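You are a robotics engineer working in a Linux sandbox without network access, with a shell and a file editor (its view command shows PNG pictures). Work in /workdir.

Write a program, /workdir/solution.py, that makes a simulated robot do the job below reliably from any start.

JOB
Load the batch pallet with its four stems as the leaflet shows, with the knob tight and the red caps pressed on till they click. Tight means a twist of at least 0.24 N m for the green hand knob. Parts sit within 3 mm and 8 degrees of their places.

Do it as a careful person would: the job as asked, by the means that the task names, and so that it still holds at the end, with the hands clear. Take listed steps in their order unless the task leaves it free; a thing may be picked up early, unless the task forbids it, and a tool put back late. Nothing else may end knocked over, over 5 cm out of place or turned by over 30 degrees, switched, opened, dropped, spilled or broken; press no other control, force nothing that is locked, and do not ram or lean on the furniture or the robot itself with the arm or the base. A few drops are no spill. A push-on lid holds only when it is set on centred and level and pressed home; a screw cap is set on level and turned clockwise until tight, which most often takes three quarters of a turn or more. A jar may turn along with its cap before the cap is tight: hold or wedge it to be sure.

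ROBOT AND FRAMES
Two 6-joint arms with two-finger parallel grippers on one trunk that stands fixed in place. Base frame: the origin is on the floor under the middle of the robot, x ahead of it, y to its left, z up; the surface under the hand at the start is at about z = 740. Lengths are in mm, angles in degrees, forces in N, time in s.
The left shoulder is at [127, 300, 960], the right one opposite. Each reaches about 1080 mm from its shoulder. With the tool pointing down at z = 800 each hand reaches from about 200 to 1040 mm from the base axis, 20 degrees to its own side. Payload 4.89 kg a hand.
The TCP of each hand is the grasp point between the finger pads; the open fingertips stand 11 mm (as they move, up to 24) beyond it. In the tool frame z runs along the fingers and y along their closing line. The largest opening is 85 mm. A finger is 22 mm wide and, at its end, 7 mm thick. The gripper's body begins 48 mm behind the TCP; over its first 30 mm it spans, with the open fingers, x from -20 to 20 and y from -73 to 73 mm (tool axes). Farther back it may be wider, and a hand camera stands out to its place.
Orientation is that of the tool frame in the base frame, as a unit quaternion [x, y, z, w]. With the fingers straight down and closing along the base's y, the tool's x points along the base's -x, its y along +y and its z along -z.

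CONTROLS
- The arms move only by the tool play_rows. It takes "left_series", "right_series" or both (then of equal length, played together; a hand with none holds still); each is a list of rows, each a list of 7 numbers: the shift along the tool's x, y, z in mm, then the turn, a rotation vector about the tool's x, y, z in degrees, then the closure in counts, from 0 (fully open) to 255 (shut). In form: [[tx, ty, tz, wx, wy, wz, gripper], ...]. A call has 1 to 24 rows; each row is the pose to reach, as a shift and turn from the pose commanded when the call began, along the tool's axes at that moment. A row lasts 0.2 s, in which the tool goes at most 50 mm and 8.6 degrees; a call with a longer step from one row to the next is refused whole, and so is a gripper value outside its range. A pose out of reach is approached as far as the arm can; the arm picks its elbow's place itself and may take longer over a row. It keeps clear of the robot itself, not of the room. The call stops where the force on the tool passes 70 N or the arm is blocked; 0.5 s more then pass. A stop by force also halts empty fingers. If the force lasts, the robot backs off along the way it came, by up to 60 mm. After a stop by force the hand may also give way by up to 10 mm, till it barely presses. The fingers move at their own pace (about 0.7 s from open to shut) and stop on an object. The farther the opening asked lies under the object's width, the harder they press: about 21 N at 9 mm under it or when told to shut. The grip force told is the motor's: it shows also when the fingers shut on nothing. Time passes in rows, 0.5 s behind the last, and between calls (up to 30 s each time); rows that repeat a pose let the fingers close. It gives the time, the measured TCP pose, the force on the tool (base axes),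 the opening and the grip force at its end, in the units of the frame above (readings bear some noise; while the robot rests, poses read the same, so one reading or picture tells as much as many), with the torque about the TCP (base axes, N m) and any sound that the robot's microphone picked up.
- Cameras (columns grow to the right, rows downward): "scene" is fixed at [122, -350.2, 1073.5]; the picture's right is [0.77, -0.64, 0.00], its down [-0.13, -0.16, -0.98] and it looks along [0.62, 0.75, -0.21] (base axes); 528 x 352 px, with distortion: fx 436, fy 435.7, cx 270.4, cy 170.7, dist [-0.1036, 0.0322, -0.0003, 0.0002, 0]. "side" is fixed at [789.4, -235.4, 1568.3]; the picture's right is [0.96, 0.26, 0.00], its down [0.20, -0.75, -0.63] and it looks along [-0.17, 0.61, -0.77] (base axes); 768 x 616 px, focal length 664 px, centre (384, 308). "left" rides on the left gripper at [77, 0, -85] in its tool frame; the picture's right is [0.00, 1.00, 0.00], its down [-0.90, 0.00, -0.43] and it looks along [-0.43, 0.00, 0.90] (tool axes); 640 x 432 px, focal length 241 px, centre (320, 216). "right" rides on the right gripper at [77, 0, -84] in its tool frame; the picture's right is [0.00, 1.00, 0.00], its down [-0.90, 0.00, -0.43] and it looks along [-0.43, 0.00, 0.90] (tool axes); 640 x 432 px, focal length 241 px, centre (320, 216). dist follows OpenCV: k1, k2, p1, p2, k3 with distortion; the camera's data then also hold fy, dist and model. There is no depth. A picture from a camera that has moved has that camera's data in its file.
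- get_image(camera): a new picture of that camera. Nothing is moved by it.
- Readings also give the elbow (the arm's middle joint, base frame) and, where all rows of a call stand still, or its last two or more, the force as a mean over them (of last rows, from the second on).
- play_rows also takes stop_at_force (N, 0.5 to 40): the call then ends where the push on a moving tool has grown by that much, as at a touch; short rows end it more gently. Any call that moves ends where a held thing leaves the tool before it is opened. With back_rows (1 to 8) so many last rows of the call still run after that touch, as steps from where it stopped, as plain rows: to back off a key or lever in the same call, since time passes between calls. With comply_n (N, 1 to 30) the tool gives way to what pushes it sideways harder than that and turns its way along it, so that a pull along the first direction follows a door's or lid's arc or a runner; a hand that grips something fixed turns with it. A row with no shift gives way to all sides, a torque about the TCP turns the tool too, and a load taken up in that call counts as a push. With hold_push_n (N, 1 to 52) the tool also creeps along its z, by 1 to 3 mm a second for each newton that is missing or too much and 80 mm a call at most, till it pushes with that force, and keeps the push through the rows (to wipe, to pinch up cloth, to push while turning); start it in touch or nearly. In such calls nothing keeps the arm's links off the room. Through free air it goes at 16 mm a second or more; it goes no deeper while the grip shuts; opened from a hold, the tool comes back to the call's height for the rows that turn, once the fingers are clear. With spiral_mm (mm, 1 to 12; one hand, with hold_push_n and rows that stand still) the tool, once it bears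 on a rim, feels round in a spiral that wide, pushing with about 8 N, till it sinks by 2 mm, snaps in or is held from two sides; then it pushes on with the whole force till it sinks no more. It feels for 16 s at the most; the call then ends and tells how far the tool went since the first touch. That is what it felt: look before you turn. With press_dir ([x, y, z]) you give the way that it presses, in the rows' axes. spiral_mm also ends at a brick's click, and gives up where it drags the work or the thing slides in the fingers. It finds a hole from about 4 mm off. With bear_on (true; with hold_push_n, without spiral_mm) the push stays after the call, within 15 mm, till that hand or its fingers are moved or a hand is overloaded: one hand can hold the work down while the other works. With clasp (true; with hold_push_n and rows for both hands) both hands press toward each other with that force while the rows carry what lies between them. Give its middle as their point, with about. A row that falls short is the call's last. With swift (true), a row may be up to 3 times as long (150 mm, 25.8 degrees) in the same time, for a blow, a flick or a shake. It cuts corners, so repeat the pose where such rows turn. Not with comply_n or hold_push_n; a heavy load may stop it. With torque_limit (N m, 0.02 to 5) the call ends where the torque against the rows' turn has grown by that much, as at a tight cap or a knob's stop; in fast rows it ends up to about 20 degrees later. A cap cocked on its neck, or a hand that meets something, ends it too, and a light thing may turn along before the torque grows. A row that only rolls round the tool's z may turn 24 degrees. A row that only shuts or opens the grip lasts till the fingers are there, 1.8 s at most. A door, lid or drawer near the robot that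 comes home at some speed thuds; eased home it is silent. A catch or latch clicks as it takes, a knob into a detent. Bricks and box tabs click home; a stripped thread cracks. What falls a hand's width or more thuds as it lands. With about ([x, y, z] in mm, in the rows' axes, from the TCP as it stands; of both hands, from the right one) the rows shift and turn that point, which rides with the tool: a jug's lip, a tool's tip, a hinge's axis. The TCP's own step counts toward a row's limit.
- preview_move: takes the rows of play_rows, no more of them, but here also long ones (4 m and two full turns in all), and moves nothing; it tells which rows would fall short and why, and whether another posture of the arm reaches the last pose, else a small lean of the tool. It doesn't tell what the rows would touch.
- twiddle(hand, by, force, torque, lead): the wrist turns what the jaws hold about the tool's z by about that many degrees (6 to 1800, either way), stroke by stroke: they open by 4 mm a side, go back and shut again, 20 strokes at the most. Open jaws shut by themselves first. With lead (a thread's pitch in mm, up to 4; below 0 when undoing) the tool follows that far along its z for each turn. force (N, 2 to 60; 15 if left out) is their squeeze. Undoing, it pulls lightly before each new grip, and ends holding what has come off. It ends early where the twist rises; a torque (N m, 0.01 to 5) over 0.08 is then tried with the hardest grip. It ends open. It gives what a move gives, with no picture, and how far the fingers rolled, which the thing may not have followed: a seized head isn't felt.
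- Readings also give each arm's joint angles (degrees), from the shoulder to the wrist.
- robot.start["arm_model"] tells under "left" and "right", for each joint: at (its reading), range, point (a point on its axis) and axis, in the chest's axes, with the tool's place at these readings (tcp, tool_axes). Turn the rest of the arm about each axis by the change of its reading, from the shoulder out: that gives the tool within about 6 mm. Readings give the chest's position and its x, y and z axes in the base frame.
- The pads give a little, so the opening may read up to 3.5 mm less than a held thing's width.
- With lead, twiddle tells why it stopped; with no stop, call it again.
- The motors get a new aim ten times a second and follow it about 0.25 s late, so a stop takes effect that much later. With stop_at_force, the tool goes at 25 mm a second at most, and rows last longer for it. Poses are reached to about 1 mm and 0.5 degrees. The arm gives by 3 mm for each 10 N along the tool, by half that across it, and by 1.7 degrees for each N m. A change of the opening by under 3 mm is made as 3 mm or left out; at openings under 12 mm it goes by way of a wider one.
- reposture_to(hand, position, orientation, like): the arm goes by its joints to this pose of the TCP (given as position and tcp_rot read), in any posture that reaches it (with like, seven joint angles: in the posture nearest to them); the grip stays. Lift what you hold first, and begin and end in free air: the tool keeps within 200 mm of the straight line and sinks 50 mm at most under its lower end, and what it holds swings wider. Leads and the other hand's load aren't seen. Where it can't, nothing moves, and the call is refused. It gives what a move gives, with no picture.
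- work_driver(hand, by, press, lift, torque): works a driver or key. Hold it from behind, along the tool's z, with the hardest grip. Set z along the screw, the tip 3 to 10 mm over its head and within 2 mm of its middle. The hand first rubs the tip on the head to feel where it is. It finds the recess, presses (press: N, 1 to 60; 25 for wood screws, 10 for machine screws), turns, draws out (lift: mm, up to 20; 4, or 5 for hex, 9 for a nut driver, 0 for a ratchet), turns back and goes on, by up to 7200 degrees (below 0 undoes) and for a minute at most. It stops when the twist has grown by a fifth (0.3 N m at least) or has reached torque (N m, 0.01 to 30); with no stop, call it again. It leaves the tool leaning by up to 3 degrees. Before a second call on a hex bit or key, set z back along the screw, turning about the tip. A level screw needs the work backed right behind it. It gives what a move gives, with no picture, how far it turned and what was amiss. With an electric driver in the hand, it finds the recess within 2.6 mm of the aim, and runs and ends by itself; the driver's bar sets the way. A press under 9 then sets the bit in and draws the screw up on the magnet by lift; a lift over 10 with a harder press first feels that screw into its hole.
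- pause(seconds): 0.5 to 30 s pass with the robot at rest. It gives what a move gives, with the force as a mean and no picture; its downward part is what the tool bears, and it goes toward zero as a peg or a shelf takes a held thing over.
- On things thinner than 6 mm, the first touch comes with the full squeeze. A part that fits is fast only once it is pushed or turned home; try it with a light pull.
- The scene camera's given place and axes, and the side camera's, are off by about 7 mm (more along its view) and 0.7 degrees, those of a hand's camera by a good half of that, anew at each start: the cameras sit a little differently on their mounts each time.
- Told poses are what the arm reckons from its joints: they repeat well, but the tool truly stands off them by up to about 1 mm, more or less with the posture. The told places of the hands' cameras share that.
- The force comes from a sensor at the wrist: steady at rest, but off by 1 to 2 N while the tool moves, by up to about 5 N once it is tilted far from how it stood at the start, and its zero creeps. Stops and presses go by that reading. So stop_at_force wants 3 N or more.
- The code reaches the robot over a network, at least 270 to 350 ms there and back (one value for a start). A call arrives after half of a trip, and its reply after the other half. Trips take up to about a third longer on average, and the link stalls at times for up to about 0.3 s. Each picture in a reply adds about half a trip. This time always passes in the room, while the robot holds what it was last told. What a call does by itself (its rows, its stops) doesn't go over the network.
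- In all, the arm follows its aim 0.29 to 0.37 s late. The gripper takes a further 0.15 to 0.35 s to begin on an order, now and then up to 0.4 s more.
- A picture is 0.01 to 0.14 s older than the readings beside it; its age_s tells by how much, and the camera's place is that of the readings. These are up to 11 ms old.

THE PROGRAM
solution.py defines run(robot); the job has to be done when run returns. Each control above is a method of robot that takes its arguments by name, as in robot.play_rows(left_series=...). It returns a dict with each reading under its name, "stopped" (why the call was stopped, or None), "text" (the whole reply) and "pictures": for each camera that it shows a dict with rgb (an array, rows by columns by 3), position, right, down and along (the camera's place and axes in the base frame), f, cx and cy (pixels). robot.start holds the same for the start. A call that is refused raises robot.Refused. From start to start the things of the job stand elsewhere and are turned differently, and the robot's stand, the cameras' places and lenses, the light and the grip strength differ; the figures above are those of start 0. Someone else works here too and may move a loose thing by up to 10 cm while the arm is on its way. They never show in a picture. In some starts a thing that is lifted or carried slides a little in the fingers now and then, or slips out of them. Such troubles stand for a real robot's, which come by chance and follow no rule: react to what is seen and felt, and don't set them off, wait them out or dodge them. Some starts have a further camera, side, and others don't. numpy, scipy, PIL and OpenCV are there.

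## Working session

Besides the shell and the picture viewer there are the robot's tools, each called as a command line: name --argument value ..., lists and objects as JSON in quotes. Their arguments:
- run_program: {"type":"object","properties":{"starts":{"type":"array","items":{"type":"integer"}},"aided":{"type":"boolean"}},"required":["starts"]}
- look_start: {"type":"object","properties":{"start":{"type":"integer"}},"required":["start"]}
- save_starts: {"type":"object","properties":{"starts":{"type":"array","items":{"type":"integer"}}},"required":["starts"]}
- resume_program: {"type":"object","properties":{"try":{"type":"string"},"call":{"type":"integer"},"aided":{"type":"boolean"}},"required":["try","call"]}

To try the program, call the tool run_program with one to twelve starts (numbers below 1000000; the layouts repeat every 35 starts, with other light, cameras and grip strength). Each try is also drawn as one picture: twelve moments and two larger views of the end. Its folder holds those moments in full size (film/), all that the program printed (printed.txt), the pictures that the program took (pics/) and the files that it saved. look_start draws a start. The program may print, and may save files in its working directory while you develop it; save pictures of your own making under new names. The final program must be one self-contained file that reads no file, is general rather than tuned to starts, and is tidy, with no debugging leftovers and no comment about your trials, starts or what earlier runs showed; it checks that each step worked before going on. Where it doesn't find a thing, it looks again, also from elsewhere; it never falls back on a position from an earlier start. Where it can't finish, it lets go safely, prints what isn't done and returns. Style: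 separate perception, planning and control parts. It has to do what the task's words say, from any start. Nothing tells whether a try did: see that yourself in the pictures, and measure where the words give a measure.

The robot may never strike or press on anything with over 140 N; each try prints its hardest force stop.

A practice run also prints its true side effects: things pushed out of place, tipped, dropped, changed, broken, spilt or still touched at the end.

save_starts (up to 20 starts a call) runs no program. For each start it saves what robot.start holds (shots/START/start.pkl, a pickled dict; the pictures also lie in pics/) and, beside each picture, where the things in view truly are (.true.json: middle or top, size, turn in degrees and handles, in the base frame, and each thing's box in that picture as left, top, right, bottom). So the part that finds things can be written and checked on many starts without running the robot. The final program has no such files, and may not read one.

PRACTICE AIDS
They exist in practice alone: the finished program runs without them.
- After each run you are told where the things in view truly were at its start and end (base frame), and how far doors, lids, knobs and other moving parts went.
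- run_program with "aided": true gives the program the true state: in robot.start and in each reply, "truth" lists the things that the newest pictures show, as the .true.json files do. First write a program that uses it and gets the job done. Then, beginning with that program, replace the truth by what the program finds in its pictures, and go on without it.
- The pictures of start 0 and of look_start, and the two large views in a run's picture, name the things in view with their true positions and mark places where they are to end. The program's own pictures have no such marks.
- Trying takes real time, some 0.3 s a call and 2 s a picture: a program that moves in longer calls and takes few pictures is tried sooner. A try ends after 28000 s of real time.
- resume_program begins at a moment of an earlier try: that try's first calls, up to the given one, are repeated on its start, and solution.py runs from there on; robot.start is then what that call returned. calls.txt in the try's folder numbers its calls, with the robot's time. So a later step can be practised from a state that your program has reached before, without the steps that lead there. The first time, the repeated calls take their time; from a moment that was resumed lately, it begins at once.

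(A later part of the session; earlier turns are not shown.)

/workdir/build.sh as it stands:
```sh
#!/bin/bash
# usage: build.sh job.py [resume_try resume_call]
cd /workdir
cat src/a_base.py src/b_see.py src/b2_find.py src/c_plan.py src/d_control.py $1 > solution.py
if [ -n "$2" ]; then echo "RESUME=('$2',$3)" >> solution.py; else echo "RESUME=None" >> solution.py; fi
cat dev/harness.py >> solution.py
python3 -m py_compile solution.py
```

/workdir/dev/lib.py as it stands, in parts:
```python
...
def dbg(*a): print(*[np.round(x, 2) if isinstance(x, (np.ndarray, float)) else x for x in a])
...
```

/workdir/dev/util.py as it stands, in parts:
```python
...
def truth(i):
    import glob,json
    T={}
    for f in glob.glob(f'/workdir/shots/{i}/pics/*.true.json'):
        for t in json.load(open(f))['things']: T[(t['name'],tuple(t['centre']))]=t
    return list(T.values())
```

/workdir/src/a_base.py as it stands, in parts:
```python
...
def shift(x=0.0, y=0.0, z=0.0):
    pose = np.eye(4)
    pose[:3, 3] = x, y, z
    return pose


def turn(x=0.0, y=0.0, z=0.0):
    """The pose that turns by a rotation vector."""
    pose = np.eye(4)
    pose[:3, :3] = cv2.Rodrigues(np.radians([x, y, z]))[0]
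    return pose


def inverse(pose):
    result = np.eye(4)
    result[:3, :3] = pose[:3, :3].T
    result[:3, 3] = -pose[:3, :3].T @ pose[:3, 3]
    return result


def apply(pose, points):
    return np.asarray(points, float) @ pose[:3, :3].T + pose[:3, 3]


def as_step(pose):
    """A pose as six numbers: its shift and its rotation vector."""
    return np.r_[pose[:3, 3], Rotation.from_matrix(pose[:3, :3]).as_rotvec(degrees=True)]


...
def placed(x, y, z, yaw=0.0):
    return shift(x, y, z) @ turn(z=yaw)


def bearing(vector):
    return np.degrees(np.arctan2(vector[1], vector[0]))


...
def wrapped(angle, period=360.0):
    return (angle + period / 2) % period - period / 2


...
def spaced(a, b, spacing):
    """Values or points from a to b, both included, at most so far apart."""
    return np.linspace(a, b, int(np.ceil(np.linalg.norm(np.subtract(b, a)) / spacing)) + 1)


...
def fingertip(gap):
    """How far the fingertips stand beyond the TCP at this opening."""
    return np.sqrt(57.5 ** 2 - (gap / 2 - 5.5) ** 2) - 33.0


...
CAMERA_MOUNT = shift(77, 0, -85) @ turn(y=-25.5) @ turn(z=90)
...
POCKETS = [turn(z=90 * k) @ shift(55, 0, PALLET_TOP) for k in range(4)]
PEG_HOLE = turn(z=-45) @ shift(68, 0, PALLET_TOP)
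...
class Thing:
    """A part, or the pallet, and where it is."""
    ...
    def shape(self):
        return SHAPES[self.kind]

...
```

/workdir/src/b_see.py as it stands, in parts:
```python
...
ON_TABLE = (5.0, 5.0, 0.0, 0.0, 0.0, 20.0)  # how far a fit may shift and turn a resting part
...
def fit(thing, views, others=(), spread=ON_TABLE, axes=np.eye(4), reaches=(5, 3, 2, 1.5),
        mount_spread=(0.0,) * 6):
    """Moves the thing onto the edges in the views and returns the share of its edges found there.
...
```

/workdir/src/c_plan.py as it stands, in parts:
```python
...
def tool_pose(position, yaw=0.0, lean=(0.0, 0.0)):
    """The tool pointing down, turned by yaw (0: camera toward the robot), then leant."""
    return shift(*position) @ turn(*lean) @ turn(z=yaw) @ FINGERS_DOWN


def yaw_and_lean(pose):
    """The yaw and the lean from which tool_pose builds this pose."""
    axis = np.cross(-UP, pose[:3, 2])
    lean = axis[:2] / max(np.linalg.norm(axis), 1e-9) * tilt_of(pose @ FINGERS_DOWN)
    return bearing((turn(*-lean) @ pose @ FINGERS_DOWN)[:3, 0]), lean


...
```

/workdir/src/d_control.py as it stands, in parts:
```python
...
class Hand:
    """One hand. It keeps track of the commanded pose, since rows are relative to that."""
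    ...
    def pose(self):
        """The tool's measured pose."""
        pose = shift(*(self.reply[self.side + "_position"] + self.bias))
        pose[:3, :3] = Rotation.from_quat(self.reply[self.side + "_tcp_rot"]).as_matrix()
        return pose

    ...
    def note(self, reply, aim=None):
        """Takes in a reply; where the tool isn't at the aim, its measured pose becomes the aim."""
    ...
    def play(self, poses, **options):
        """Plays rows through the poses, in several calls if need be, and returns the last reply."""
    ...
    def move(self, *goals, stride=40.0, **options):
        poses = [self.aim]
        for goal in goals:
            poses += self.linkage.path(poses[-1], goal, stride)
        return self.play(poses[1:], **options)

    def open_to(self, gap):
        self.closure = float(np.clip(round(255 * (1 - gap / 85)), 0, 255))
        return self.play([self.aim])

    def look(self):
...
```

View /workdir/runs/008_start24/film.png

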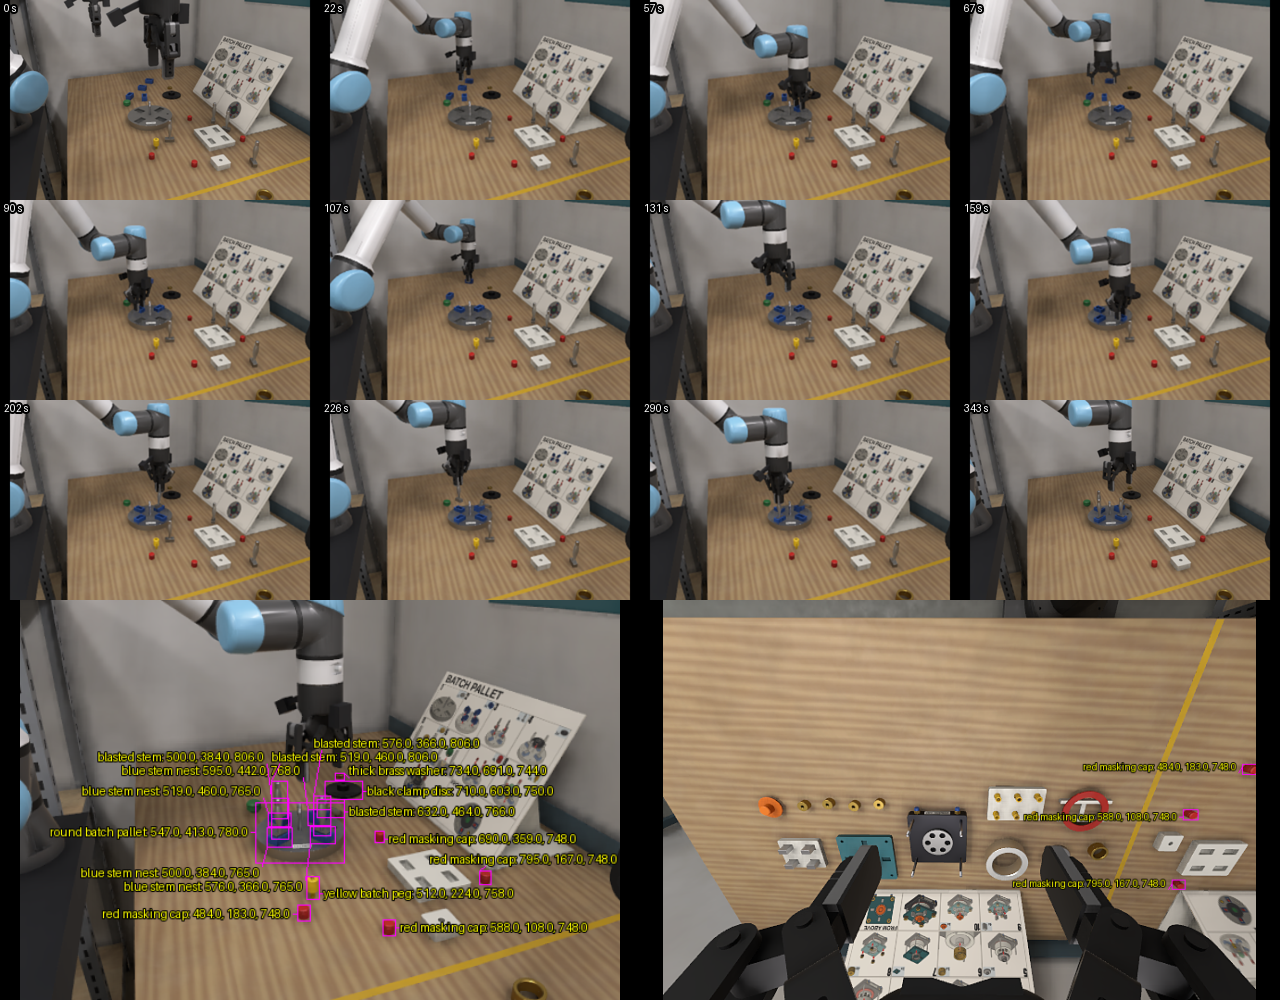

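```bash
cd /workdir && cat runs/008_start24/log.txt | cut -c1-330; head -30 runs/008_start24/calls.txt | cut -c1-200
```

```text
[9] calib 0.92 [-0.11 -1.87 -5.23  0.3   0.33 -0.28] [547.37 413.19 740.5 ] 31.68
[11] see nest 1.0 [599.14 721.57 740.5 ] 141.61
[14] grip 23.9 41.7 [ 0.1 -0.3  0.5] []
[15] held [ 5.700e-01 -3.200e-01  3.463e+01  1.600e-01  7.000e-02  1.799e+02]
[15] inhand 0.97 [-0.43 -0.39 -0.31 -0.38  0.21  0.24]
[19] pallet 0.95 [-0.12 -0.27  0.08  0.    0.    0.02]
[19] inhand 0.98 [-0.43 -0.29  0.19 -0.32 -0.31 -0.4 ]
[21] insert 18.4 sunk [-0.19  0.58 -8.36] [-11.1  -2.4   8.4] [0.09, 0.26, 0.53] 23.9 ['the left tool went since the first touch: [-0.3, 0.7, 0.1]']
[25] after 0.99 [ 5.5000e+01 -1.8000e-01  1.4180e+01  1.8000e-01 -6.0000e-02  1.7934e+02]
[28] see nest 1.0 [578.29 604.21 740.5 ] 74.67
[31] grip 23.9 41.8 [0.5 0.2 0.4] []
[32] held [ 0.64 -0.2  35.15  0.08  0.04 -0.04]
[32] inhand 0.92 [ 0.23 -0.23  0.12  0.04 -0.74 -0.07]
[36] pallet 0.93 [ 0.41  0.13  0.08  0.    0.   -0.07]
[36] inhand 0.9 [-0.25 -0.34 -0.37 -0.09  0.58  0.05]
[38] insert 6.7 sunk [-0.2  -0.61 -8.1 ] [0.9 1.3 1.5] [-0.01, -0.01, -0.01] 23.9 ['the left tool went since the first touch: [-0.5, -1.1, 0.4]', 'stopped in row 4 (left hand): it sank and bears again, or is held from two sides; the commanded pose is now the measured one']
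[42] after 0.97 [ -0.15  55.73  15.06   2.01   0.3  -89.78]
[45] see nest 1.0 [659.87 803.51 740.5 ] -36.57
[48] grip 23.9 41.7 [0.1 0.3 1.1] []
[49] held [-0.88 -0.13 34.5   0.07 -0.07 -0.09]
[49] inhand 0.94 [ 0.36  0.04  0.16  0.87 -0.43  0.05]
[53] pallet 0.95 [-0.1   0.21 -0.02  0.    0.    0.04]
[53] inhand 0.96 [ 0.33 -0.2   0.31  0.2  -0.49 -0.43]
[55] insert 7.6 sunk [ 0.02 -0.14 -8.03] [1.3 1.  1.4] [-0.03, 0.04, -0.02] 23.9 ['the left tool went since the first touch: [-0.8, -0.5, 0.2]', 'stopped in row 4 (left hand): it sank and bears again, or is held from two sides; the commanded pose is now the measured one']
[59] after 1.0 [-5.529e+01 -4.100e-01  1.382e+01 -2.700e-01 -7.100e-01  4.000e-02]
[62] see nest 1.0 [518.7  640.66 740.5 ] 53.91
[65] grip 23.9 41.5 [0.3 0.5 0.9] []
[66] held [ 0.29  0.17 34.71 -0.04 -0.06  0.05]
[66] inhand 0.99 [-0.1  -0.39  0.23 -0.35 -0.43 -0.7 ]
[70] pallet 0.9 [-0.31 -0.02 -0.02  0.    0.   -0.06]
[70] inhand 0.92 [-0.57 -0.27 -0.07  0.    0.6  -0.41]
[72] insert 8.0 sunk [-0.84  0.24 -7.97] [0.8 0.7 0.6] [-0.03, 0.03, 0.0] 23.9 ['the left tool went since the first touch: [-0.9, 0.0, 0.3]', 'stopped in row 4 (left hand): it sank and bears again, or is held from two sides; the commanded pose is now the measured one']
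[76] after 1.0 [-1.000e-02 -5.388e+01  1.493e+01  1.980e+00  1.000e-01 -8.991e+01]
[79] see stem 0.88 [778.92 242.3  740.5 ] 125.57
[82] grip 12.2 42.0 [-0.1  0.5  0.8] []
[83] held [-3.2000e-01 -5.0000e-02  9.0900e+01  3.4000e-01 -3.0000e-02 -1.7961e+02]
[83] inhand 0.92 [-0.04 -0.27 -0.02 -0.17  0.29  0.65]
[87] pallet 0.98 [-0.01 -0.32 -0.04  0.    0.   -0.01]
[87] inhand 0.94 [ 0.51 -0.14 -0.71 -0.09  0.16 -0.55]
[89] insert 17.8 sunk [ 2.22 -3.36 -4.81] [2.2 4.  9.2] [0.06, 0.01, -0.02] 12.2 ['the left tool went since the first touch: [1.9, -3.6, -2.9]']
[93] after 0.45 [  56.34   -5.63   33.18   -0.24   -5.89 -179.  ]
[96] see stem 0.84 [767.14 313.64 740.5 ] -125.27
[99] grip 12.2 41.8 [0.  0.5 0.7] []
[100] held [-9.0000e-02 -8.7000e-01  9.0710e+01 -3.3000e-01 -4.3000e-01  1.7928e+02]
[100] inhand 0.82 [-0.69 -0.51  0.04  0.25  0.64 -0.33]
[104] pallet 0.96 [ 0.44  0.46  0.04  0.    0.   -0.03]
[104] inhand 0.95 [-0.56 -0.4   0.02  0.4   0.1   0.2 ]
[106] insert 18.6 sunk [  0.04   0.57 -14.06] [-0.5 -0.3  6.2] [-0.07, 0.0, 0.0] 12.2 ['the left tool went since the first touch: [-0.2, 0.0, -2.6]']
[110] after 0.91 [-0.22 54.59 24.49  0.22 -0.22 89.32]
[113] see stem 0.91 [566.44 250.04 740.5 ] 163.36
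[116] grip 12.2 41.2 [0.1 0.4 0.5] []
[117] held [-3.2000e-01 -5.3000e-01  9.0480e+01  2.5000e-01 -1.2000e-01 -1.7964e+02]
[117] inhand 0.94 [-0.47 -0.06  0.48  0.17  0.43 -0.53]
[121] pallet 0.97 [-0.28 -0.   -0.06  0.    0.    0.  ]
[121] inhand 0.93 [ 0.05 -0.08 -0.26  0.07  0.43 -1.31]
[123] insert 18.6 sunk [  0.34   0.9  -13.74] [-2.1 -1.2 10.5] [0.04, 0.01, -0.01] 12.2 ['the left tool went since the first touch: [-0.4, 0.5, -2.4]']
[127] after 0.85 [-5.5150e+01  2.4000e-01  2.4460e+01  1.4400e+00 -3.0000e-02  1.7995e+02]
[130] see stem 0.83 [751.68  52.65 740.5 ] 71.87
[133] grip 11.8 41.6 [0.1 0.3 0.7] []
[134] held [ 0.59  0.82 91.62 -0.24  0.1   0.32]
[134] inhand 0.91 [-0.08 -0.44 -0.48 -1.15  0.26 -1.61]
[138] pallet 0.92 [-0.34  0.02  0.05  0.    0.    0.15]
[138] inhand 0.98 [-0.25 -0.2  -0.2  -0.68  0.18 -0.43]
[140] insert 18.8 sunk [ -0.65   0.64 -13.02] [ 0.  -1.   7.7] [-0.01, 0.08, -0.01] 12.2 ['the left tool went since the first touch: [-0.9, 1.2, -1.5]']
[144] after 0.92 [-1.300e-01 -5.487e+01  2.539e+01 -2.000e-02  8.000e-02 -9.118e+01]
[145] cpu 2.79
1 3.2 s play_rows
2 6.5 s play_rows
3 6.8 s get_image
4 10.8 s play_rows
5 11.1 s get_image
6 13.2 s play_rows
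7 13.7 s get_image
8 17.0 s play_rows
9 17.4 s get_image
10 22.5 s play_rows
11 22.8 s get_image
12 24.8 s play_rows
13 26.6 s play_rows
14 29.1 s play_rows
15 29.4 s get_image
16 31.4 s play_rows
17 32.7 s play_rows
18 35.9 s play_rows
19 36.3 s get_image
20 38.1 s play_rows
21 56.5 s play_rows
22 58.5 s play_rows
23 60.0 s play_rows
24 62.0 s play_rows
25 62.4 s get_image
26 64.0 s play_rows
27 67.0 s play_rows
28 67.5 s get_image
29 69.4 s play_rows
30 71.2 s play_rows
```

View /workdir/start0/pics/000_side.png

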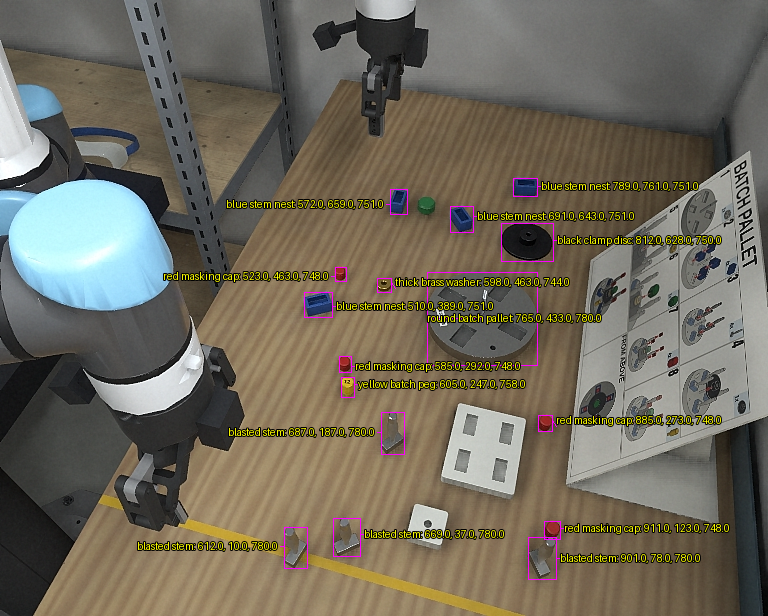

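```bash
cd /workdir && ls runs/004_start0 runs/004_start0/pics runs/003_start0/pics runs/005_start0/pics | head -80; python3 - <<'E'
exec(open('dev/lib.py').read())
for t in truth(0): print({k:v for k,v in t.items() if k!='box'})
E
```

```text
runs/003_start0/pics:
000_left.json
000_left.png
000_right.json
000_right.png
000_scene.json
000_scene.png
000_side.json
000_side.png
002_left.json
002_left.png
005_left.json
005_left.png
007_left.json
007_left.png
009_left.json
009_left.png
012_left.json
012_left.png
014_left.json
014_left.png
017_left.json
017_left.png
019_left.json
019_left.png
022_left.json
022_left.png
024_left.json
024_left.png
026_left.json
026_left.png
029_left.json
029_left.png
031_left.json
031_left.png
033_left.json
033_left.png

runs/004_start0:
calls.txt
film
film.png
pics
printed.txt
shots.pkl
solution.py

runs/004_start0/pics:
000_left.json
000_left.png
000_right.json
000_right.png
000_scene.json
000_scene.png
000_side.json
000_side.png
004_left.json
004_left.png
006_left.json
006_left.png
009_left.json
009_left.png
011_left.json
011_left.png
014_left.json
014_left.png
016_left.json
016_left.png
019_left.json
019_left.png
021_left.json
021_left.png
024_left.json
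024_left.png
029_left.json
029_left.png
031_left.json
031_left.png
034_left.json
034_left.png
{'name': 'round batch pallet', 'centre': [765.0, 433.0, 780.0], 'size': [169.0, 169.0, 79.0], 'yaw': -21.0, 'tilt': 0, 'foot_top_z': [740.0, 819.0]}
{'name': 'blue stem nest', 'centre': [510.0, 389.0, 751.0], 'size': [40.0, 24.0, 22.0], 'yaw': -147.0, 'tilt': 0, 'foot_top_z': [740.0, 762.0]}
{'name': 'blasted stem', 'centre': [669.0, 37.0, 780.0], 'size': [30.0, 15.0, 80.0], 'yaw': 41.0, 'tilt': 0, 'foot_top_z': [740.0, 820.0]}
{'name': 'blue stem nest', 'centre': [691.0, 643.0, 751.0], 'size': [40.0, 24.0, 22.0], 'yaw': 128.0, 'tilt': 0, 'foot_top_z': [740.0, 762.0]}
{'name': 'blasted stem', 'centre': [687.0, 187.0, 780.0], 'size': [30.0, 15.0, 80.0], 'yaw': 54.0, 'tilt': 0, 'foot_top_z': [740.0, 820.0]}
{'name': 'blue stem nest', 'centre': [572.0, 659.0, 751.0], 'size': [40.0, 24.0, 22.0], 'yaw': 91.0, 'tilt': 0, 'foot_top_z': [740.0, 762.0]}
{'name': 'blasted stem', 'centre': [901.0, 78.0, 780.0], 'size': [30.0, 15.0, 80.0], 'yaw': -55.0, 'tilt': 0, 'foot_top_z': [740.0, 820.0]}
{'name': 'blue stem nest', 'centre': [789.0, 761.0, 751.0], 'size': [40.0, 24.0, 22.0], 'yaw': -170.0, 'tilt': 0, 'foot_top_z': [740.0, 762.0]}
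{'name': 'blasted stem', 'centre': [612.0, 10.0, 780.0], 'size': [30.0, 15.0, 80.0], 'yaw': -103.0, 'tilt': 0, 'foot_top_z': [740.0, 820.0]}
{'name': 'black clamp disc', 'centre': [812.0, 628.0, 750.0], 'size': [88.0, 88.0, 20.0], 'yaw': -101.0, 'tilt': 0, 'foot_top_z': [740.0, 760.0]}
{'name': 'thick brass washer', 'centre': [598.0, 463.0, 744.0], 'size': [24.0, 24.0, 8.0], 'yaw': -37.0, 'tilt': 0, 'foot_top_z': [740.0, 748.0]}
{'name': 'yellow batch peg', 'centre': [605.0, 247.0, 758.0], 'size': [18.0, 18.0, 36.0], 'yaw': 11.0, 'tilt': 0, 'foot_top_z': [740.0, 776.0]}
{'name': 'red masking cap', 'centre': [585.0, 292.0, 748.0], 'size': [17.0, 17.0, 17.0], 'yaw': 102.0, 'tilt': 0, 'foot_top_z': [740.0, 757.0]}
{'name': 'red masking cap', 'centre': [523.0, 463.0, 748.0], 'size': [17.0, 17.0, 17.0], 'yaw': 35.0, 'tilt': 0, 'foot_top_z': [740.0, 757.0]}
{'name': 'red masking cap', 'centre': [885.0, 273.0, 748.0], 'size': [17.0, 17.0, 17.0], 'yaw': 66.0, 'tilt': 0, 'foot_top_z': [740.0, 757.0]}
{'name': 'red masking cap', 'centre': [911.0, 123.0, 748.0], 'size': [17.0, 17.0, 17.0], 'yaw': -18.0, 'tilt': 0, 'foot_top_z': [740.0, 757.0]}
```

```bash
cd /workdir && cat > dev/j_mech2.py <<'E'

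KIND={'pallet':'pallet','nest':'nest','stem':'stem','disc':'disc','washer':'washer','peg':'peg','cap':'cap'}
def truth_things(tr):
    return [Thing(KIND[t['name'].split()[-1]],placed(*t['centre'][:2],740,t['yaw'])) for t in tr if t['name'].split()[-1] in KIND]
def extra(r):
    return [l for l in r['text'].split('\n') if not l.startswith(('left_','right_','chest','clock','left joints allow','stops so'))]
def viewpoint(point,yaw,height,angle=12,lean=(0,0)):
    R=tool_pose((0,0,0),yaw,lean)
    return shift(*(point-apply(R,(77-height*np.tan(np.radians(angle)),0,height-85))))@R
GRIP={'nest':(24,10.5),'stem':(12,66.5),'disc':(30,8),'washer':(24,1.5),'knob':(32,8),'cap':(17,4),'peg':(18,22)}
def green(p):
    im=cv2.GaussianBlur(np.float32(p['rgb']),(0,0),1)
    g=(im[...,1]-np.maximum(im[...,0],im[...,2]))/(im[...,1]+25)
    ys,xs=np.mgrid[:g.shape[0],:g.shape[1]]
    ray=((xs-p['cx'])/p['f'])[...,None]*p['right']+((ys-p['cy'])/p['f'])[...,None]*p['down']+p['along']
    P=p['position']+ray*((755-p['position'][2])/ray[...,2:])
    ok=(P[...,0]>300)&(P[...,0]<1000)&(P[...,1]>0)&(P[...,1]<950)&(ray[...,2]<0)
    m=(g*ok>0.6*(g*ok).max()).astype(np.uint8); n,lab,st,c=cv2.connectedComponentsWithStats(m)
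    k=1+st[1:,4].argmax(); return P[lab==k].mean(0),(g*ok).max()
def run(robot):
    R=Hand(robot,'right'); L=Hand(robot,'left')
    R.move(tool_pose((430,-400,1100)))
    things=truth_things(robot.start['truth'])
    pal=[t for t in things if t.kind=='pallet'][0]
    c=apply(pal.pose,(0,0,22)); V=[]
    for yaw,lean in ((-80,(0,0)),(0,(0,-25)),(0,(0,0)),(80,(0,0))):
        L.move(viewpoint(c,yaw,205,18,lean)); V.append(L.look())
    s=fit(pal,V,spread=(5,5,1.5,0,0,10),reaches=(9,7,5,3,2,1.5),mount_spread=(4,4,4,1,1,1))
    dbg('calib',s,as_step(inverse(CAMERA_MOUNT)@L.mount.pose),pal.pose[:3,3],pal.yaw)
    P,q=green(robot.start['pictures']['scene']); dbg('green',P,q)
    L.move(viewpoint(P,10,260,20)); P,q=green(robot.get_image(camera='left')['pictures']['left']); dbg('green',P,q)
    things.append(Thing('knob',placed(*P)))
    Z=pal.pose[2,3]
    for t in things: t.pose[2,3]=Z
    def up(z=900):
        p=L.aim.copy(); p[2,3]=z; L.move(p)
    def pick(t,yaw):
        w,tipz=GRIP[t.kind]
        L.closure=0
        vp=viewpoint(t.middle,yaw,165 if t.kind=='stem' else 150,22)
        p=vp.copy(); p[2,3]=900; L.move(p,vp); v=L.look()
        s=fit(t,[v],things,reaches=(9,7,5,3,2,1.5),spread=ON_TABLE if t.kind in('nest','stem') else (5,5,0,0,0,0)); dbg('see',t.kind,s,t.pose[:3,3],t.yaw)
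        if t.kind=='nest': yaw=t.yaw+180*round((yaw-t.yaw)/180)
        g=tool_pose((*t.pose[:2,3],Z+tipz+fingertip(w)),yaw)
        L.open_to(w+18)
        L.move(shift(z=vp[2,3]-g[2,3])@g,g,stride=20)
        r=L.open_to(0); dbg('grip',L.gap,r['left_gripper_force'],L.force,extra(r))
        v=L.look(); held=inverse(v.tool)@t.pose
        held[1,3]=0
        up(); return held
    def inhand(t,held,v):
        u=Thing(t.kind,v.tool@held); s=fit(u,[v],spread=(2,.3,.5,.5,4,3 if t.kind in('nest','stem') else 0),axes=v.tool)
        new=inverse(v.tool)@u.pose
        dbg('inhand',s,as_step(inverse(held)@new)); return new
    def peck(g,rim,seat,push):
        """g: tool pose at seat; rim: height of rim above seat"""
        L.move(shift(z=rim+2)@g,stride=10)
        t0=L.reply['clock']; f0=L.force
        r=L.play([shift(z=z)@g for z in spaced(rim+2,-2,1.2)[1:]],stop_at_force=push)
        d=(L.pose-g)[:3,3]
        dbg('peck',r['clock']-t0,'off',d,L.force-f0,r['left_ft_torque'],L.gap,extra(r))
        return d[2]<rim-4
    def insert(t,held,base,rel,rim,push=4,free=None):
        def goal():
            if free is None: return base.pose@rel@inverse(held)
            p=base.pose@rel; R0=tool_pose((0,0,0),pal.yaw+free)
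            k=p@turn(z=wrapped(yaw_and_lean(R0)[0]-yaw_and_lean(p@inverse(held))[0])); return k@inverse(held)
        if free is None and abs(wrapped(yaw_and_lean(goal())[0]-10))>90: rel=rel@turn(z=180)
        g=goal()
        p=g.copy(); p[2,3]=max(900,g[2,3]+rim+45); up(p[2,3]); L.move(p,shift(z=rim+15)@g)
        v=L.look(); t.pose=v.tool@held; old=pal.pose
        s=fit(pal,[v],things,spread=(2,2,.3,0,0,3)); dbg('pallet',s,as_step(inverse(old)@pal.pose))
        if base is not pal:
            old=base.pose; s=fit(base,[v],things,spread=(1,1,.2,0,0,2 if base.kind=='nest' else 0),reaches=(3,2,1.5)); dbg('base',s,as_step(inverse(old)@base.pose))
        held=inhand(t,held,v)
        g=goal()
        for dx,dy in [(0,0),(.8,0),(-.8,0),(0,.8),(0,-.8),(.8,.8),(-.8,.8),(-.8,-.8),(.8,-.8),(1.6,0),(-1.6,0),(0,1.6),(0,-1.6)]:
            if dx or dy: dbg('retry',dx,dy); L.move(shift(z=rim+2-(L.aim-g)[2,3])@L.aim)
            if peck(g@shift(dx,dy),rim,0,push): break
        t.pose=L.pose@held
        return g
    def release(t,z=45,opening=12):
        L.open_to(GRIP[t.kind][0]+opening); p=shift(z=z)@L.aim; L.move(p); L.closure=0; L.play([L.aim]); v=L.look()
        s=fit(t,[v],things,spread=(1,1,3,1,1,3 if t.kind in('nest','stem') else 0),reaches=(3,2,1.5)); dbg('after',t.kind,s,as_step(inverse(pal.pose)@t.pose)); up()
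    of=lambda k:[t for t in things if t.kind==k]
    for k,t in enumerate(of('nest')):
        held=pick(t,10+wrapped(t.yaw-10,180)); insert(t,held,pal,POCKETS[k]@shift(z=-8),8); release(t)
    for n,t in zip(of('nest'),of('stem')):
        n.pose=placed(*n.pose[:2,3],Z+14,n.yaw)
        held=pick(t,10+wrapped(t.yaw-10,180)); insert(t,held,n,shift(z=11),11); release(t,25)
    diag=wrapped(45+pal.yaw-10,90)+10-pal.yaw
    t=of('disc')[0]; held=pick(t,10); insert(t,held,pal,shift(z=38),41,free=diag); release(t,70,8)
    t=of('washer')[0]; held=pick(t,10); insert(t,held,pal,shift(z=58),21,free=diag); release(t,50,8)
    t=of('knob')[0]; held=pick(t,10)
    g=tool_pose((0,0,0),pal.yaw+diag); g=shift(*(apply(pal.pose,(0,0,79))-apply(g@held,(0,0,0))))@g
    p=shift(z=60)@g; up(p[2,3]); L.move(p,shift(z=12)@g); v=L.look(); inhand(t,held,v)
    L.move(shift(z=2)@g)
    r=L.play([shift(z=z)@g for z in spaced(2,-14,1.2)[1:]],stop_at_force=4); dbg('knob down',(L.pose-g)[:3,3],L.force,extra(r))
    L.look()
    for k in range(4):
        r=L.note(robot.twiddle(hand='left',by=720,force=20,torque=0.3,lead=1.25)); dbg('twiddle',r['clock'],(L.pose-g)[:3,3],yaw_and_lean(L.pose),L.gap,L.force,r['left_ft_torque'],r['stopped'],extra(r))
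        v=L.look(); old=pal.pose;s=fit(pal,[v],things,spread=(2,2,.3,0,0,10)); dbg('pallet',s,as_step(inverse(old)@pal.pose))
        if r['stopped'] or 'twist' in r['text']: break
    t.pose=L.pose@held; L.closure=255*(1-L.gap/85); release(t,50,10)
    for s_,t in zip(of('stem'),of('cap')):
        held=pick(t,10); rad=bearing(s_.pose[:3,3]-pal.pose[:3,3])
        g=insert(t,held,s_,shift(z=68),12,push=28,free=wrapped(rad-10,180)+10-pal.yaw); release(t,30,8)
    t=of('peg')[0]; held=pick(t,10); insert(t,held,pal,PEG_HOLE@shift(z=-15),15,free=wrapped(45+pal.yaw-10,180)+10-pal.yaw); release(t,90,6)
    L.move(viewpoint(c,0,260,25)); L.look()
E
./build.sh dev/j_mech2.py && python3 - <<'E'
exec(open('/workdir/dev/lib.py').read())
for i in range(35):
    T=truth(i); far=max(np.hypot(t['centre'][0]-60,t['centre'][1]-420) for t in T)
    sw=max(bearing(np.array(t['centre'])-(60,420,0)) for t in T)
    st=pickle.load(open(f'/workdir/shots/{i}/start.pkl','rb'))
    print(i,len(T),round(far),round(sw),list(st['pictures']),end=' | ')
E
```

```text
0 16 908 25 ['scene', 'right', 'left', 'side'] | 1 16 820 35 ['scene', 'right', 'left', 'side'] | 2 16 860 31 ['scene', 'right', 'left', 'side'] | 3 16 936 27 ['scene', 'right', 'left', 'side'] | 4 16 1020 26 ['scene', 'right', 'left', 'side'] | 5 16 788 32 ['scene', 'right', 'left', 'side'] | 6 16 802 30 ['scene', 'right', 'left', 'side'] | 7 16 805 36 ['scene', 'right', 'left', 'side'] | 8 16 760 41 ['scene', 'right', 'left', 'side'] | 9 16 874 28 ['scene', 'right', 'left', 'side'] | 10 16 790 41 ['scene', 'right', 'left', 'side'] | 11 16 829 32 ['scene', 'right', 'left', 'side'] | 12 16 886 29 ['scene', 'right', 'left', 'side'] | 13 16 928 21 ['scene', 'right', 'left', 'side'] | 14 16 781 28 ['scene', 'right', 'left', 'side'] | 15 16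 763 47 ['scene', 'right', 'left', 'side'] | 16 16 850 27 ['scene', 'right', 'left', 'side'] | 17 16 858 28 ['scene', 'right', 'left', 'side'] | 18 16 841 34 ['scene', 'right', 'left', 'side'] | 19 16 828 30 ['scene', 'right', 'left', 'side'] | 20 16 797 32 ['scene', 'right', 'left', 'side'] | 21 16 735 31 ['scene', 'right', 'left', 'side'] | 22 16 757 31 ['scene', 'right', 'left', 'side'] | 23 16 736 44 ['scene', 'right', 'left', 'side'] | 24 16 783 33 ['scene', 'right', 'left', 'side'] | 25 16 750 30 ['scene', 'right', 'left', 'side'] | 26 16 804 40 ['scene', 'right', 'left', 'side'] | 27 16 661 27 ['scene', 'right', 'left', 'side'] | 28 16 825 35 ['scene', 'right', 'left', 'side'] | 29 16 871 34 ['scene', 'right', 'left', 'side'] | 30 16 849 31 ['scene', 'right', 'left', 'side'] | 31 16 844 30 ['scene', 'right', 'left', 'side'] | 32 16 974 22 ['scene', 'right', 'left', 'side'] | 33 16 790 36 ['scene', 'right', 'left', 'side'] | 34 16 773 30 ['scene', 'right', 'left', 'side'] | 
```

run_program --starts '[24,20,27]' --aided true

```text
start 24: the program ran to its end; ended at 683 s after 294 calls; force stops 0; side effects: none; picture: runs/009_start24/film.png
truly, at the start (base frame, mm): round batch pallet middle [547.0, 413.0, 780.0], turned 31.0 degrees; blue stem nest middle [599.0, 721.0, 751.0], turned 142.0 degrees; blasted stem middle [779.0, 242.0, 780.0], turned 126.0 degrees; blue stem nest middle [578.0, 604.0, 751.0], turned 75.0 degrees; blasted stem middle [767.0, 314.0, 780.0], turned -126.0 degrees; blue stem nest middle [660.0, 803.0, 751.0], turned -37.0 degrees; blasted stem middle [566.0, 250.0, 780.0], turned 164.0 degrees; blue stem nest middle [518.0, 640.0, 751.0], turned 54.0 degrees; blasted stem middle [751.0, 52.0,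 780.0], turned 72.0 degrees; black clamp disc middle [710.0, 603.0, 750.0], turned -77.0 degrees; thick brass washer middle [734.0, 691.0, 744.0], turned -160.0 degrees; yellow batch peg middle [512.0, 224.0, 758.0], turned 93.0 degrees; red masking cap middle [690.0, 359.0, 748.0], turned -152.0 degrees; red masking cap middle [484.0, 183.0, 748.0], turned -58.0 degrees; red masking cap middle [795.0, 167.0, 748.0], turned 94.0 degrees; red masking cap middle [588.0, 108.0, 748.0], turned 95.0 degrees
truly, at the end (base frame, mm): round batch pallet middle [547.0, 413.0, 780.0], turned 31.0 degrees; blue stem nest middle [594.0, 442.0, 765.0], turned -149.0 degrees; blasted stem middle [594.0, 441.0, 806.0], turned -148.0 degrees; blue stem nest middle [519.0, 460.0, 765.0], turned -58.0 degrees; blasted stem middle [519.0, 459.0, 806.0], turned 122.0 degrees; blue stem nest middle [500.0, 384.0, 765.0], turned 31.0 degrees; blasted stem middle [500.0, 384.0, 806.0], turned -149.0 degrees; blue stem nest middle [576.0, 366.0, 765.0], turned -59.0 degrees; blasted stem middle [577.0, 366.0, 806.0], turned -58.0 degrees; black clamp disc middle [548.0, 413.0, 789.0], turned -99.0 degrees; thick brass washer middle [547.0, 413.0, 802.0], turned 176.0 degrees; yellow batch peg middle [613.0, 396.0, 766.0], turned 159.0 degrees; red masking cap middle [594.0, 441.0, 844.0], turned -131.0 degrees; red masking cap middle [520.0, 459.0, 844.0], turned -130.0 degrees; red masking cap middle [501.0, 384.0, 844.0], turned 115.0 degrees; red masking cap middle [576.0, 366.0, 844.0], turned 21.0 degrees

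start 20: the program ran to its end; ended at 582 s after 345 calls; force stops 0; side effects: none; picture: runs/009_start20/film.png
truly, at the start (base frame, mm): round batch pallet middle [642.0, 411.0, 780.0], turned -88.0 degrees; blue stem nest middle [690.0, 769.0, 751.0], turned 90.0 degrees; blasted stem middle [785.0, 90.0, 780.0], turned -121.0 degrees; blue stem nest middle [519.0, 603.0, 751.0], turned 11.0 degrees; blasted stem middle [512.0, 252.0, 780.0], turned 101.0 degrees; blue stem nest middle [408.0, 372.0, 751.0], turned 177.0 degrees; blasted stem middle [534.0, 128.0, 780.0], turned 143.0 degrees; blue stem nest middle [550.0, 732.0, 751.0], turned 77.0 degrees; blasted stem middle [726.0, 107.0, 780.0], turned -151.0 degrees; black clamp disc middle [635.0, 614.0, 750.0], turned 144.0 degrees; thick brass washer middle [735.0, 651.0, 744.0], turned 107.0 degrees; yellow batch peg middle [364.0, 109.0, 758.0], turned 113.0 degrees; red masking cap middle [538.0, 296.0, 748.0], turned 35.0 degrees; red masking cap middle [398.0, 213.0, 748.0], turned -178.0 degrees; red masking cap middle [465.0, 291.0, 748.0], turned 154.0 degrees; red masking cap middle [416.0, 274.0, 748.0], turned -34.0 degrees
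truly, at the end (base frame, mm): round batch pallet middle [642.0, 411.0, 780.0], turned -88.0 degrees; blue stem nest middle [644.0, 368.0, 781.0], turned 90.0 degrees; blasted stem middle [654.0, 420.0, 775.0], turned 83.0 degrees; blue stem nest middle [698.0, 413.0, 765.0], turned 2.0 degrees; blasted stem middle [698.0, 413.0, 806.0], turned -177.0 degrees; blue stem nest middle [641.0, 466.0, 765.0], turned -88.0 degrees; blasted stem middle [641.0, 466.0, 806.0], turned -88.0 degrees; blue stem nest middle [587.0, 409.0, 765.0], turned 2.0 degrees; blasted stem middle [587.0, 408.0, 806.0], turned -178.0 degrees; black clamp disc middle [642.0, 411.0, 810.0], turned -177.0 degrees; thick brass washer middle [592.0, 453.0, 766.0], turned -26.0 degrees; yellow batch peg middle [596.0, 361.0, 766.0], turned 60.0 degrees; red masking cap middle [653.0, 291.0, 748.0], turned 157.0 degrees; red masking cap middle [698.0, 413.0, 844.0], turned 175.0 degrees; red masking cap middle [641.0, 466.0, 844.0], turned -125.0 degrees; red masking cap middle [588.0, 409.0, 844.0], turned -43.0 degrees

start 27: the program ran to its end; ended at 679 s after 298 calls; force stops 0; side effects: none; picture: runs/009_start27/film.png
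truly, at the start (base frame, mm): round batch pallet middle [619.0, 410.0, 780.0], turned -65.0 degrees; blue stem nest middle [592.0, 568.0, 751.0], turned 66.0 degrees; blasted stem middle [408.0, 314.0, 780.0], turned 152.0 degrees; blue stem nest middle [690.0, 575.0, 751.0], turned 19.0 degrees; blasted stem middle [418.0, 50.0, 780.0], turned 138.0 degrees; blue stem nest middle [639.0, 718.0, 751.0], turned 139.0 degrees; blasted stem middle [383.0, 227.0, 780.0], turned 85.0 degrees; blue stem nest middle [423.0, 394.0, 751.0], turned 81.0 degrees; blasted stem middle [530.0, -35.0, 780.0], turned -88.0 degrees; black clamp disc middle [333.0, 529.0, 750.0], turned -169.0 degrees; thick brass washer middle [678.0, 655.0, 744.0], turned -70.0 degrees; yellow batch peg middle [569.0, 228.0, 758.0], turned -28.0 degrees; red masking cap middle [458.0, 329.0, 748.0], turned -32.0 degrees; red masking cap middle [517.0, 601.0, 748.0], turned -112.0 degrees; red masking cap middle [422.0, 112.0, 748.0], turned -66.0 degrees; red masking cap middle [345.0, 205.0, 748.0], turned -94.0 degrees
truly, at the end (base frame, mm): round batch pallet middle [619.0, 410.0, 780.0], turned -65.0 degrees; blue stem nest middle [641.0, 360.0, 765.0], turned -65.0 degrees; blasted stem middle [641.0, 361.0, 806.0], turned 114.0 degrees; blue stem nest middle [669.0, 433.0, 765.0], turned 24.0 degrees; blasted stem middle [668.0, 433.0, 806.0], turned -157.0 degrees; blue stem nest middle [596.0, 460.0, 765.0], turned 114.0 degrees; blasted stem middle [596.0, 460.0, 806.0], turned -66.0 degrees; blue stem nest middle [569.0, 387.0, 765.0], turned 25.0 degrees; blasted stem middle [491.0, -34.0, 747.0], turned -92.0 degrees; black clamp disc middle [619.0, 410.0, 788.0], turned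 159.0 degrees; thick brass washer middle [619.0, 411.0, 802.0], turned -101.0 degrees; yellow batch peg middle [595.0, 346.0, 766.0], turned -59.0 degrees; red masking cap middle [641.0, 361.0, 844.0], turned -109.0 degrees; red masking cap middle [668.0, 433.0, 844.0], turned -97.0 degrees; red masking cap middle [597.0, 460.0, 844.0], turned -142.0 degrees; red masking cap middle [569.0, 387.0, 784.0], turned -80.0 degrees
```

```bash
cd /workdir && grep -v "see \|base \|pallet " runs/009_start24/log.txt | sed 's/; the commanded pose is now the measured one//; s/stopped in row/row/' | cut -c1-420
```

```text
[9] calib 0.93 [-0.06 -1.8  -5.19  0.32  0.3  -0.21] [547.38 413.2  740.51] 31.61
[9] green [501.13 565.71 755.  ] 0.34066454
[11] green [493.76 568.77 755.  ] 0.3568834
[16] grip 24.3 41.9 [ 0.1 -0.1  0.8] []
[21] inhand 0.9 [-0.31  0.05 -0.14 -0.13  0.32  0.11]
[23] peck 2.9 off [-0.09  0.38 -0.44] [0.  0.1 0.4] [0.0, -0.02, 0.0] 23.9 ["row 10 (left hand): the force on the tool changed by as much as was asked; the commanded pose now lies on the row's line, as far along as the tool got"]
[27] after nest 0.98 [ 5.5010e+01  7.0000e-02  1.4090e+01 -7.7000e-01 -1.5000e-01  1.7965e+02]
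[33] grip 23.9 42.0 [0.1 0.  0.5] []
[38] inhand 0.9 [ 0.2  -0.31  0.16  0.13  0.77  0.32]
[40] peck 3.0 off [-0.11  0.29  0.19] [ 0.1 -0.2  0.6] [-0.01, 0.03, 0.0] 23.9 ["row 10 (left hand): the force on the tool changed by as much as was asked; the commanded pose now lies on the row's line, as far along as the tool got"]
[44] after nest 0.96 [  0.19  55.56  14.57   0.46   0.24 -89.93]
[50] grip 23.9 41.4 [0.3 0.2 1. ] []
[55] inhand 0.89 [ 0.54 -0.2  -0.02  0.03 -0.44  0.22]
[57] peck 2.9 off [-0.15  0.07 -0.11] [0.  0.  2.7] [0.03, 0.01, 0.0] 23.9 []
[61] after nest 1.0 [-5.506e+01 -4.000e-02  1.431e+01  1.100e-01 -2.700e-01 -6.800e-01]
[67] grip 23.9 41.8 [-0.1  0.4  0.5] []
[72] inhand 0.9 [ 0.07 -0.14  0.15  0.05  0.43  0.14]
[74] peck 3.0 off [ 0.23 -0.22  0.41] [ 0.2 -0.4  0.4] [-0.02, 0.02, 0.01] 23.9 ["row 10 (left hand): the force on the tool changed by as much as was asked; the commanded pose now lies on the row's line, as far along as the tool got"]
[78] after nest 1.0 [ 1.000e-01 -5.479e+01  1.517e+01  4.700e-01 -3.000e-02 -8.997e+01]
[84] grip 12.2 41.7 [0.2 0.9 0.5] []
[89] inhand 0.93 [ 0.06 -0.07  0.06 -0.11 -0.38  0.34]
[91] peck 3.7 off [ 0.01 -0.15  0.8 ] [0.4 0.1 0.8] [-0.03, 0.06, 0.0] 12.2 ["row 13 (left hand): the force on the tool changed by as much as was asked; the commanded pose now lies on the row's line, as far along as the tool got"]
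[95] after stem 0.83 [5.4860e+01 3.2000e-01 2.6470e+01 1.7000e-01 1.6000e-01 1.7997e+02]
[101] grip 12.2 42.1 [0.3 0.4 0.3] []
[106] inhand 0.98 [-0.36  0.11  0.01 -0.12 -0.22  0.54]
[108] peck 3.4 off [ 0.4  -0.49  0.77] [-0.1  0.2  1.4] [-0.08, 0.03, 0.01] 12.2 ["row 13 (left hand): the force on the tool changed by as much as was asked; the commanded pose now lies on the row's line, as far along as the tool got"]
[112] after stem 0.94 [ 2.100e-01  5.436e+01  2.556e+01  1.700e-01 -7.000e-02  9.035e+01]
[118] grip 12.2 42.7 [0.2 0.1 0.5] []
[123] inhand 0.97 [ 0.3  -0.39  0.06 -0.46 -0.4   0.84]
[125] peck 3.5 off [-0.23  0.08  0.85] [ 0.1 -0.4  0.3] [-0.05, 0.04, 0.0] 12.2 ["row 13 (left hand): the force on the tool changed by as much as was asked; the commanded pose now lies on the row's line, as far along as the tool got"]
[129] after stem 0.81 [-5.5850e+01  8.0000e-02  2.6490e+01 -4.0000e-01  4.3000e-01 -1.7995e+02]
[135] grip 12.2 41.3 [0.5 0.5 0.7] []
[140] inhand 0.98 [ 0.12  0.55  0.01  0.63  0.3  -0.04]
[142] peck 3.7 off [0.42 0.1  1.05] [0.3 0.  1.5] [-0.05, -0.02, 0.01] 12.2 ["row 13 (left hand): the force on the tool changed by as much as was asked; the commanded pose now lies on the row's line, as far along as the tool got"]
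[146] after stem 0.97 [ 4.200e-01 -5.555e+01  2.604e+01  1.000e-01  5.000e-02 -8.968e+01]
[152] grip 30.0 41.5 [0.  0.4 0.5] []
[157] inhand 0.88 [ 0.31 -0.05  0.05  0.09 -0.04 -0.  ]
[159] peck 5.2 off [ 0.37  0.07 20.31] [ 0.1 -0.7 -0.8] [-0.03, 0.02, 0.0] 30.0 ["row 22 (left hand): the force on the tool changed by as much as was asked; the commanded pose now lies on the row's line, as far along as the tool got"]
[163] after disc 0.37 [  -0.7     1.23   57.56    0.39   -1.07 -131.76]
[169] grip 23.6 41.9 [0.  0.5 0.4] []
[174] inhand 0.86 [-0.04  0.3  -0.01  0.11  1.14 -0.  ]
[176] peck 5.1 off [-0.36 -0.09  0.88] [ 0.  -0.1  0.3] [-0.04, -0.02, 0.01] 23.6 ["row 21 (left hand): the force on the tool changed by as much as was asked; the commanded pose now lies on the row's line, as far along as the tool got"]
[180] after washer 0.0 [ -0.23   0.2   58.88  -0.28  -0.35 144.79]
[186] grip 31.5 41.8 [0.2 0.4 0.5] []
[191] inhand 0.92 [ 0.14 -0.22  0.13 -0.01 -0.03  0.  ]
[193] knob down [ 0.25  0.18 -5.09] [0.5 0.6 0.8] ["row 8 (left hand): the force on the tool changed by as much as was asked; the commanded pose now lies on the row's line, as far along as the tool got"]
[195] twiddle 386.4 [ 0.05  0.09 -7.11] (np.float64(-13.439759778152352), array([-0.46868502, -0.06017599])) 47.5 [-0.2  0.2  0.5] [-0.02, -0.03, 0.02] None ['fingers rolled: 720.0', 'strokes: 6']
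[197] twiddle 442.9 [ 1.26  0.23 -8.71] (np.float64(-13.325927254942068), array([-1.58043777,  0.30001492])) 47.5 [-0.1  0.1  0.5] [-0.02, -0.02, 0.01] None ['fingers rolled: 720.0', 'strokes: 6']
[199] twiddle 499.4 [  0.65   0.51 -10.41] (np.float64(-13.32592725494207), array([-2.03570406,  0.35319316])) 47.1 [-0.2  0.1  0.3] [0.0, -0.03, 0.01] None ['fingers rolled: 720.0', 'strokes: 6']
[201] twiddle 527.6 [  0.59   0.75 -10.88] (np.float64(47.17998034148662), array([-2.21205517, -0.09037222])) 47.1 [0.  0.2 0.2] [-0.02, 0.0, 0.01] the twist at the wrist rose to the torque asked for ['fingers rolled: 121.0', 'strokes: 4', 'stopped: the twist at the wrist rose to the torque asked for']
[206] after knob 0.84 [-0.86 -0.89 67.75 -1.17  0.65  5.67]
[212] grip 16.7 41.7 [0.1 0.6 0.4] []
[217] inhand 1.0 [-0.03  0.21  0.11  0.14  0.48  0.  ]
[219] peck 3.8 off [ 0.26 -0.11  0.61] [-1.  -0.4  4.5] [-0.01, -0.05, 0.03] 16.7 []
[223] after cap 0.95 [ 5.4950e+01  2.6000e-01  9.5650e+01  1.4000e-01  5.0000e-02 -1.6151e+02]
[229] grip 16.7 41.7 [0.  0.1 0.5] []
[234] inhand 0.81 [-0.15 -0.65  0.12 -8.49  3.44  0.01]
[236] peck 3.8 off [-0.27  0.8   2.2 ] [-1.   0.3  9.8] [0.03, 0.1, 0.04] 16.7 []
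[240] after cap 1.0 [-1.0000e-02  5.5360e+01  9.6710e+01  2.0000e-01  9.0000e-02 -1.5816e+02]
[246] grip 17.1 41.7 [0.3 0.  0.3] []
[251] inhand 1.0 [-0.19 -0.22  0.15  0.07 -0.    0.  ]
[253] peck 3.8 off [0.37 0.31 0.46] [-1.4  0.1  8.2] [-0.07, 0.07, 0.02] 17.1 []
[257] after cap 0.95 [-55.2    0.35  96.11   0.32  -0.11  84.12]
[263] grip 17.1 42.2 [0.2 0.1 0.8] []
[268] inhand 0.82 [-0.14  0.74  0.09  8.59  0.8  -0.02]
[270] peck 3.8 off [0.1  0.29 0.98] [-1.3 -0.2  6.6] [0.01, 0.08, 0.02] 17.1 []
[274] after cap 0.97 [  0.35 -54.8   95.61  -0.17  -0.17  -4.97]
[280] grip 17.5 41.9 [0.1 0.4 0.8] []
[285] inhand 0.96 [-0.1   0.08 -0.02 -0.28 -0.15  0.  ]
[287] peck 4.4 off [ 0.16 -0.22  0.89] [-0.3 -0.4  0.3] [0.0, -0.02, 0.02] 17.5 ["row 16 (left hand): the force on the tool changed by as much as was asked; the commanded pose now lies on the row's line, as far along as the tool got"]
[291] after peg 1.0 [ 47.91 -47.78   7.61   0.21  -0.62 128.27]
[294] cpu 6.11
```

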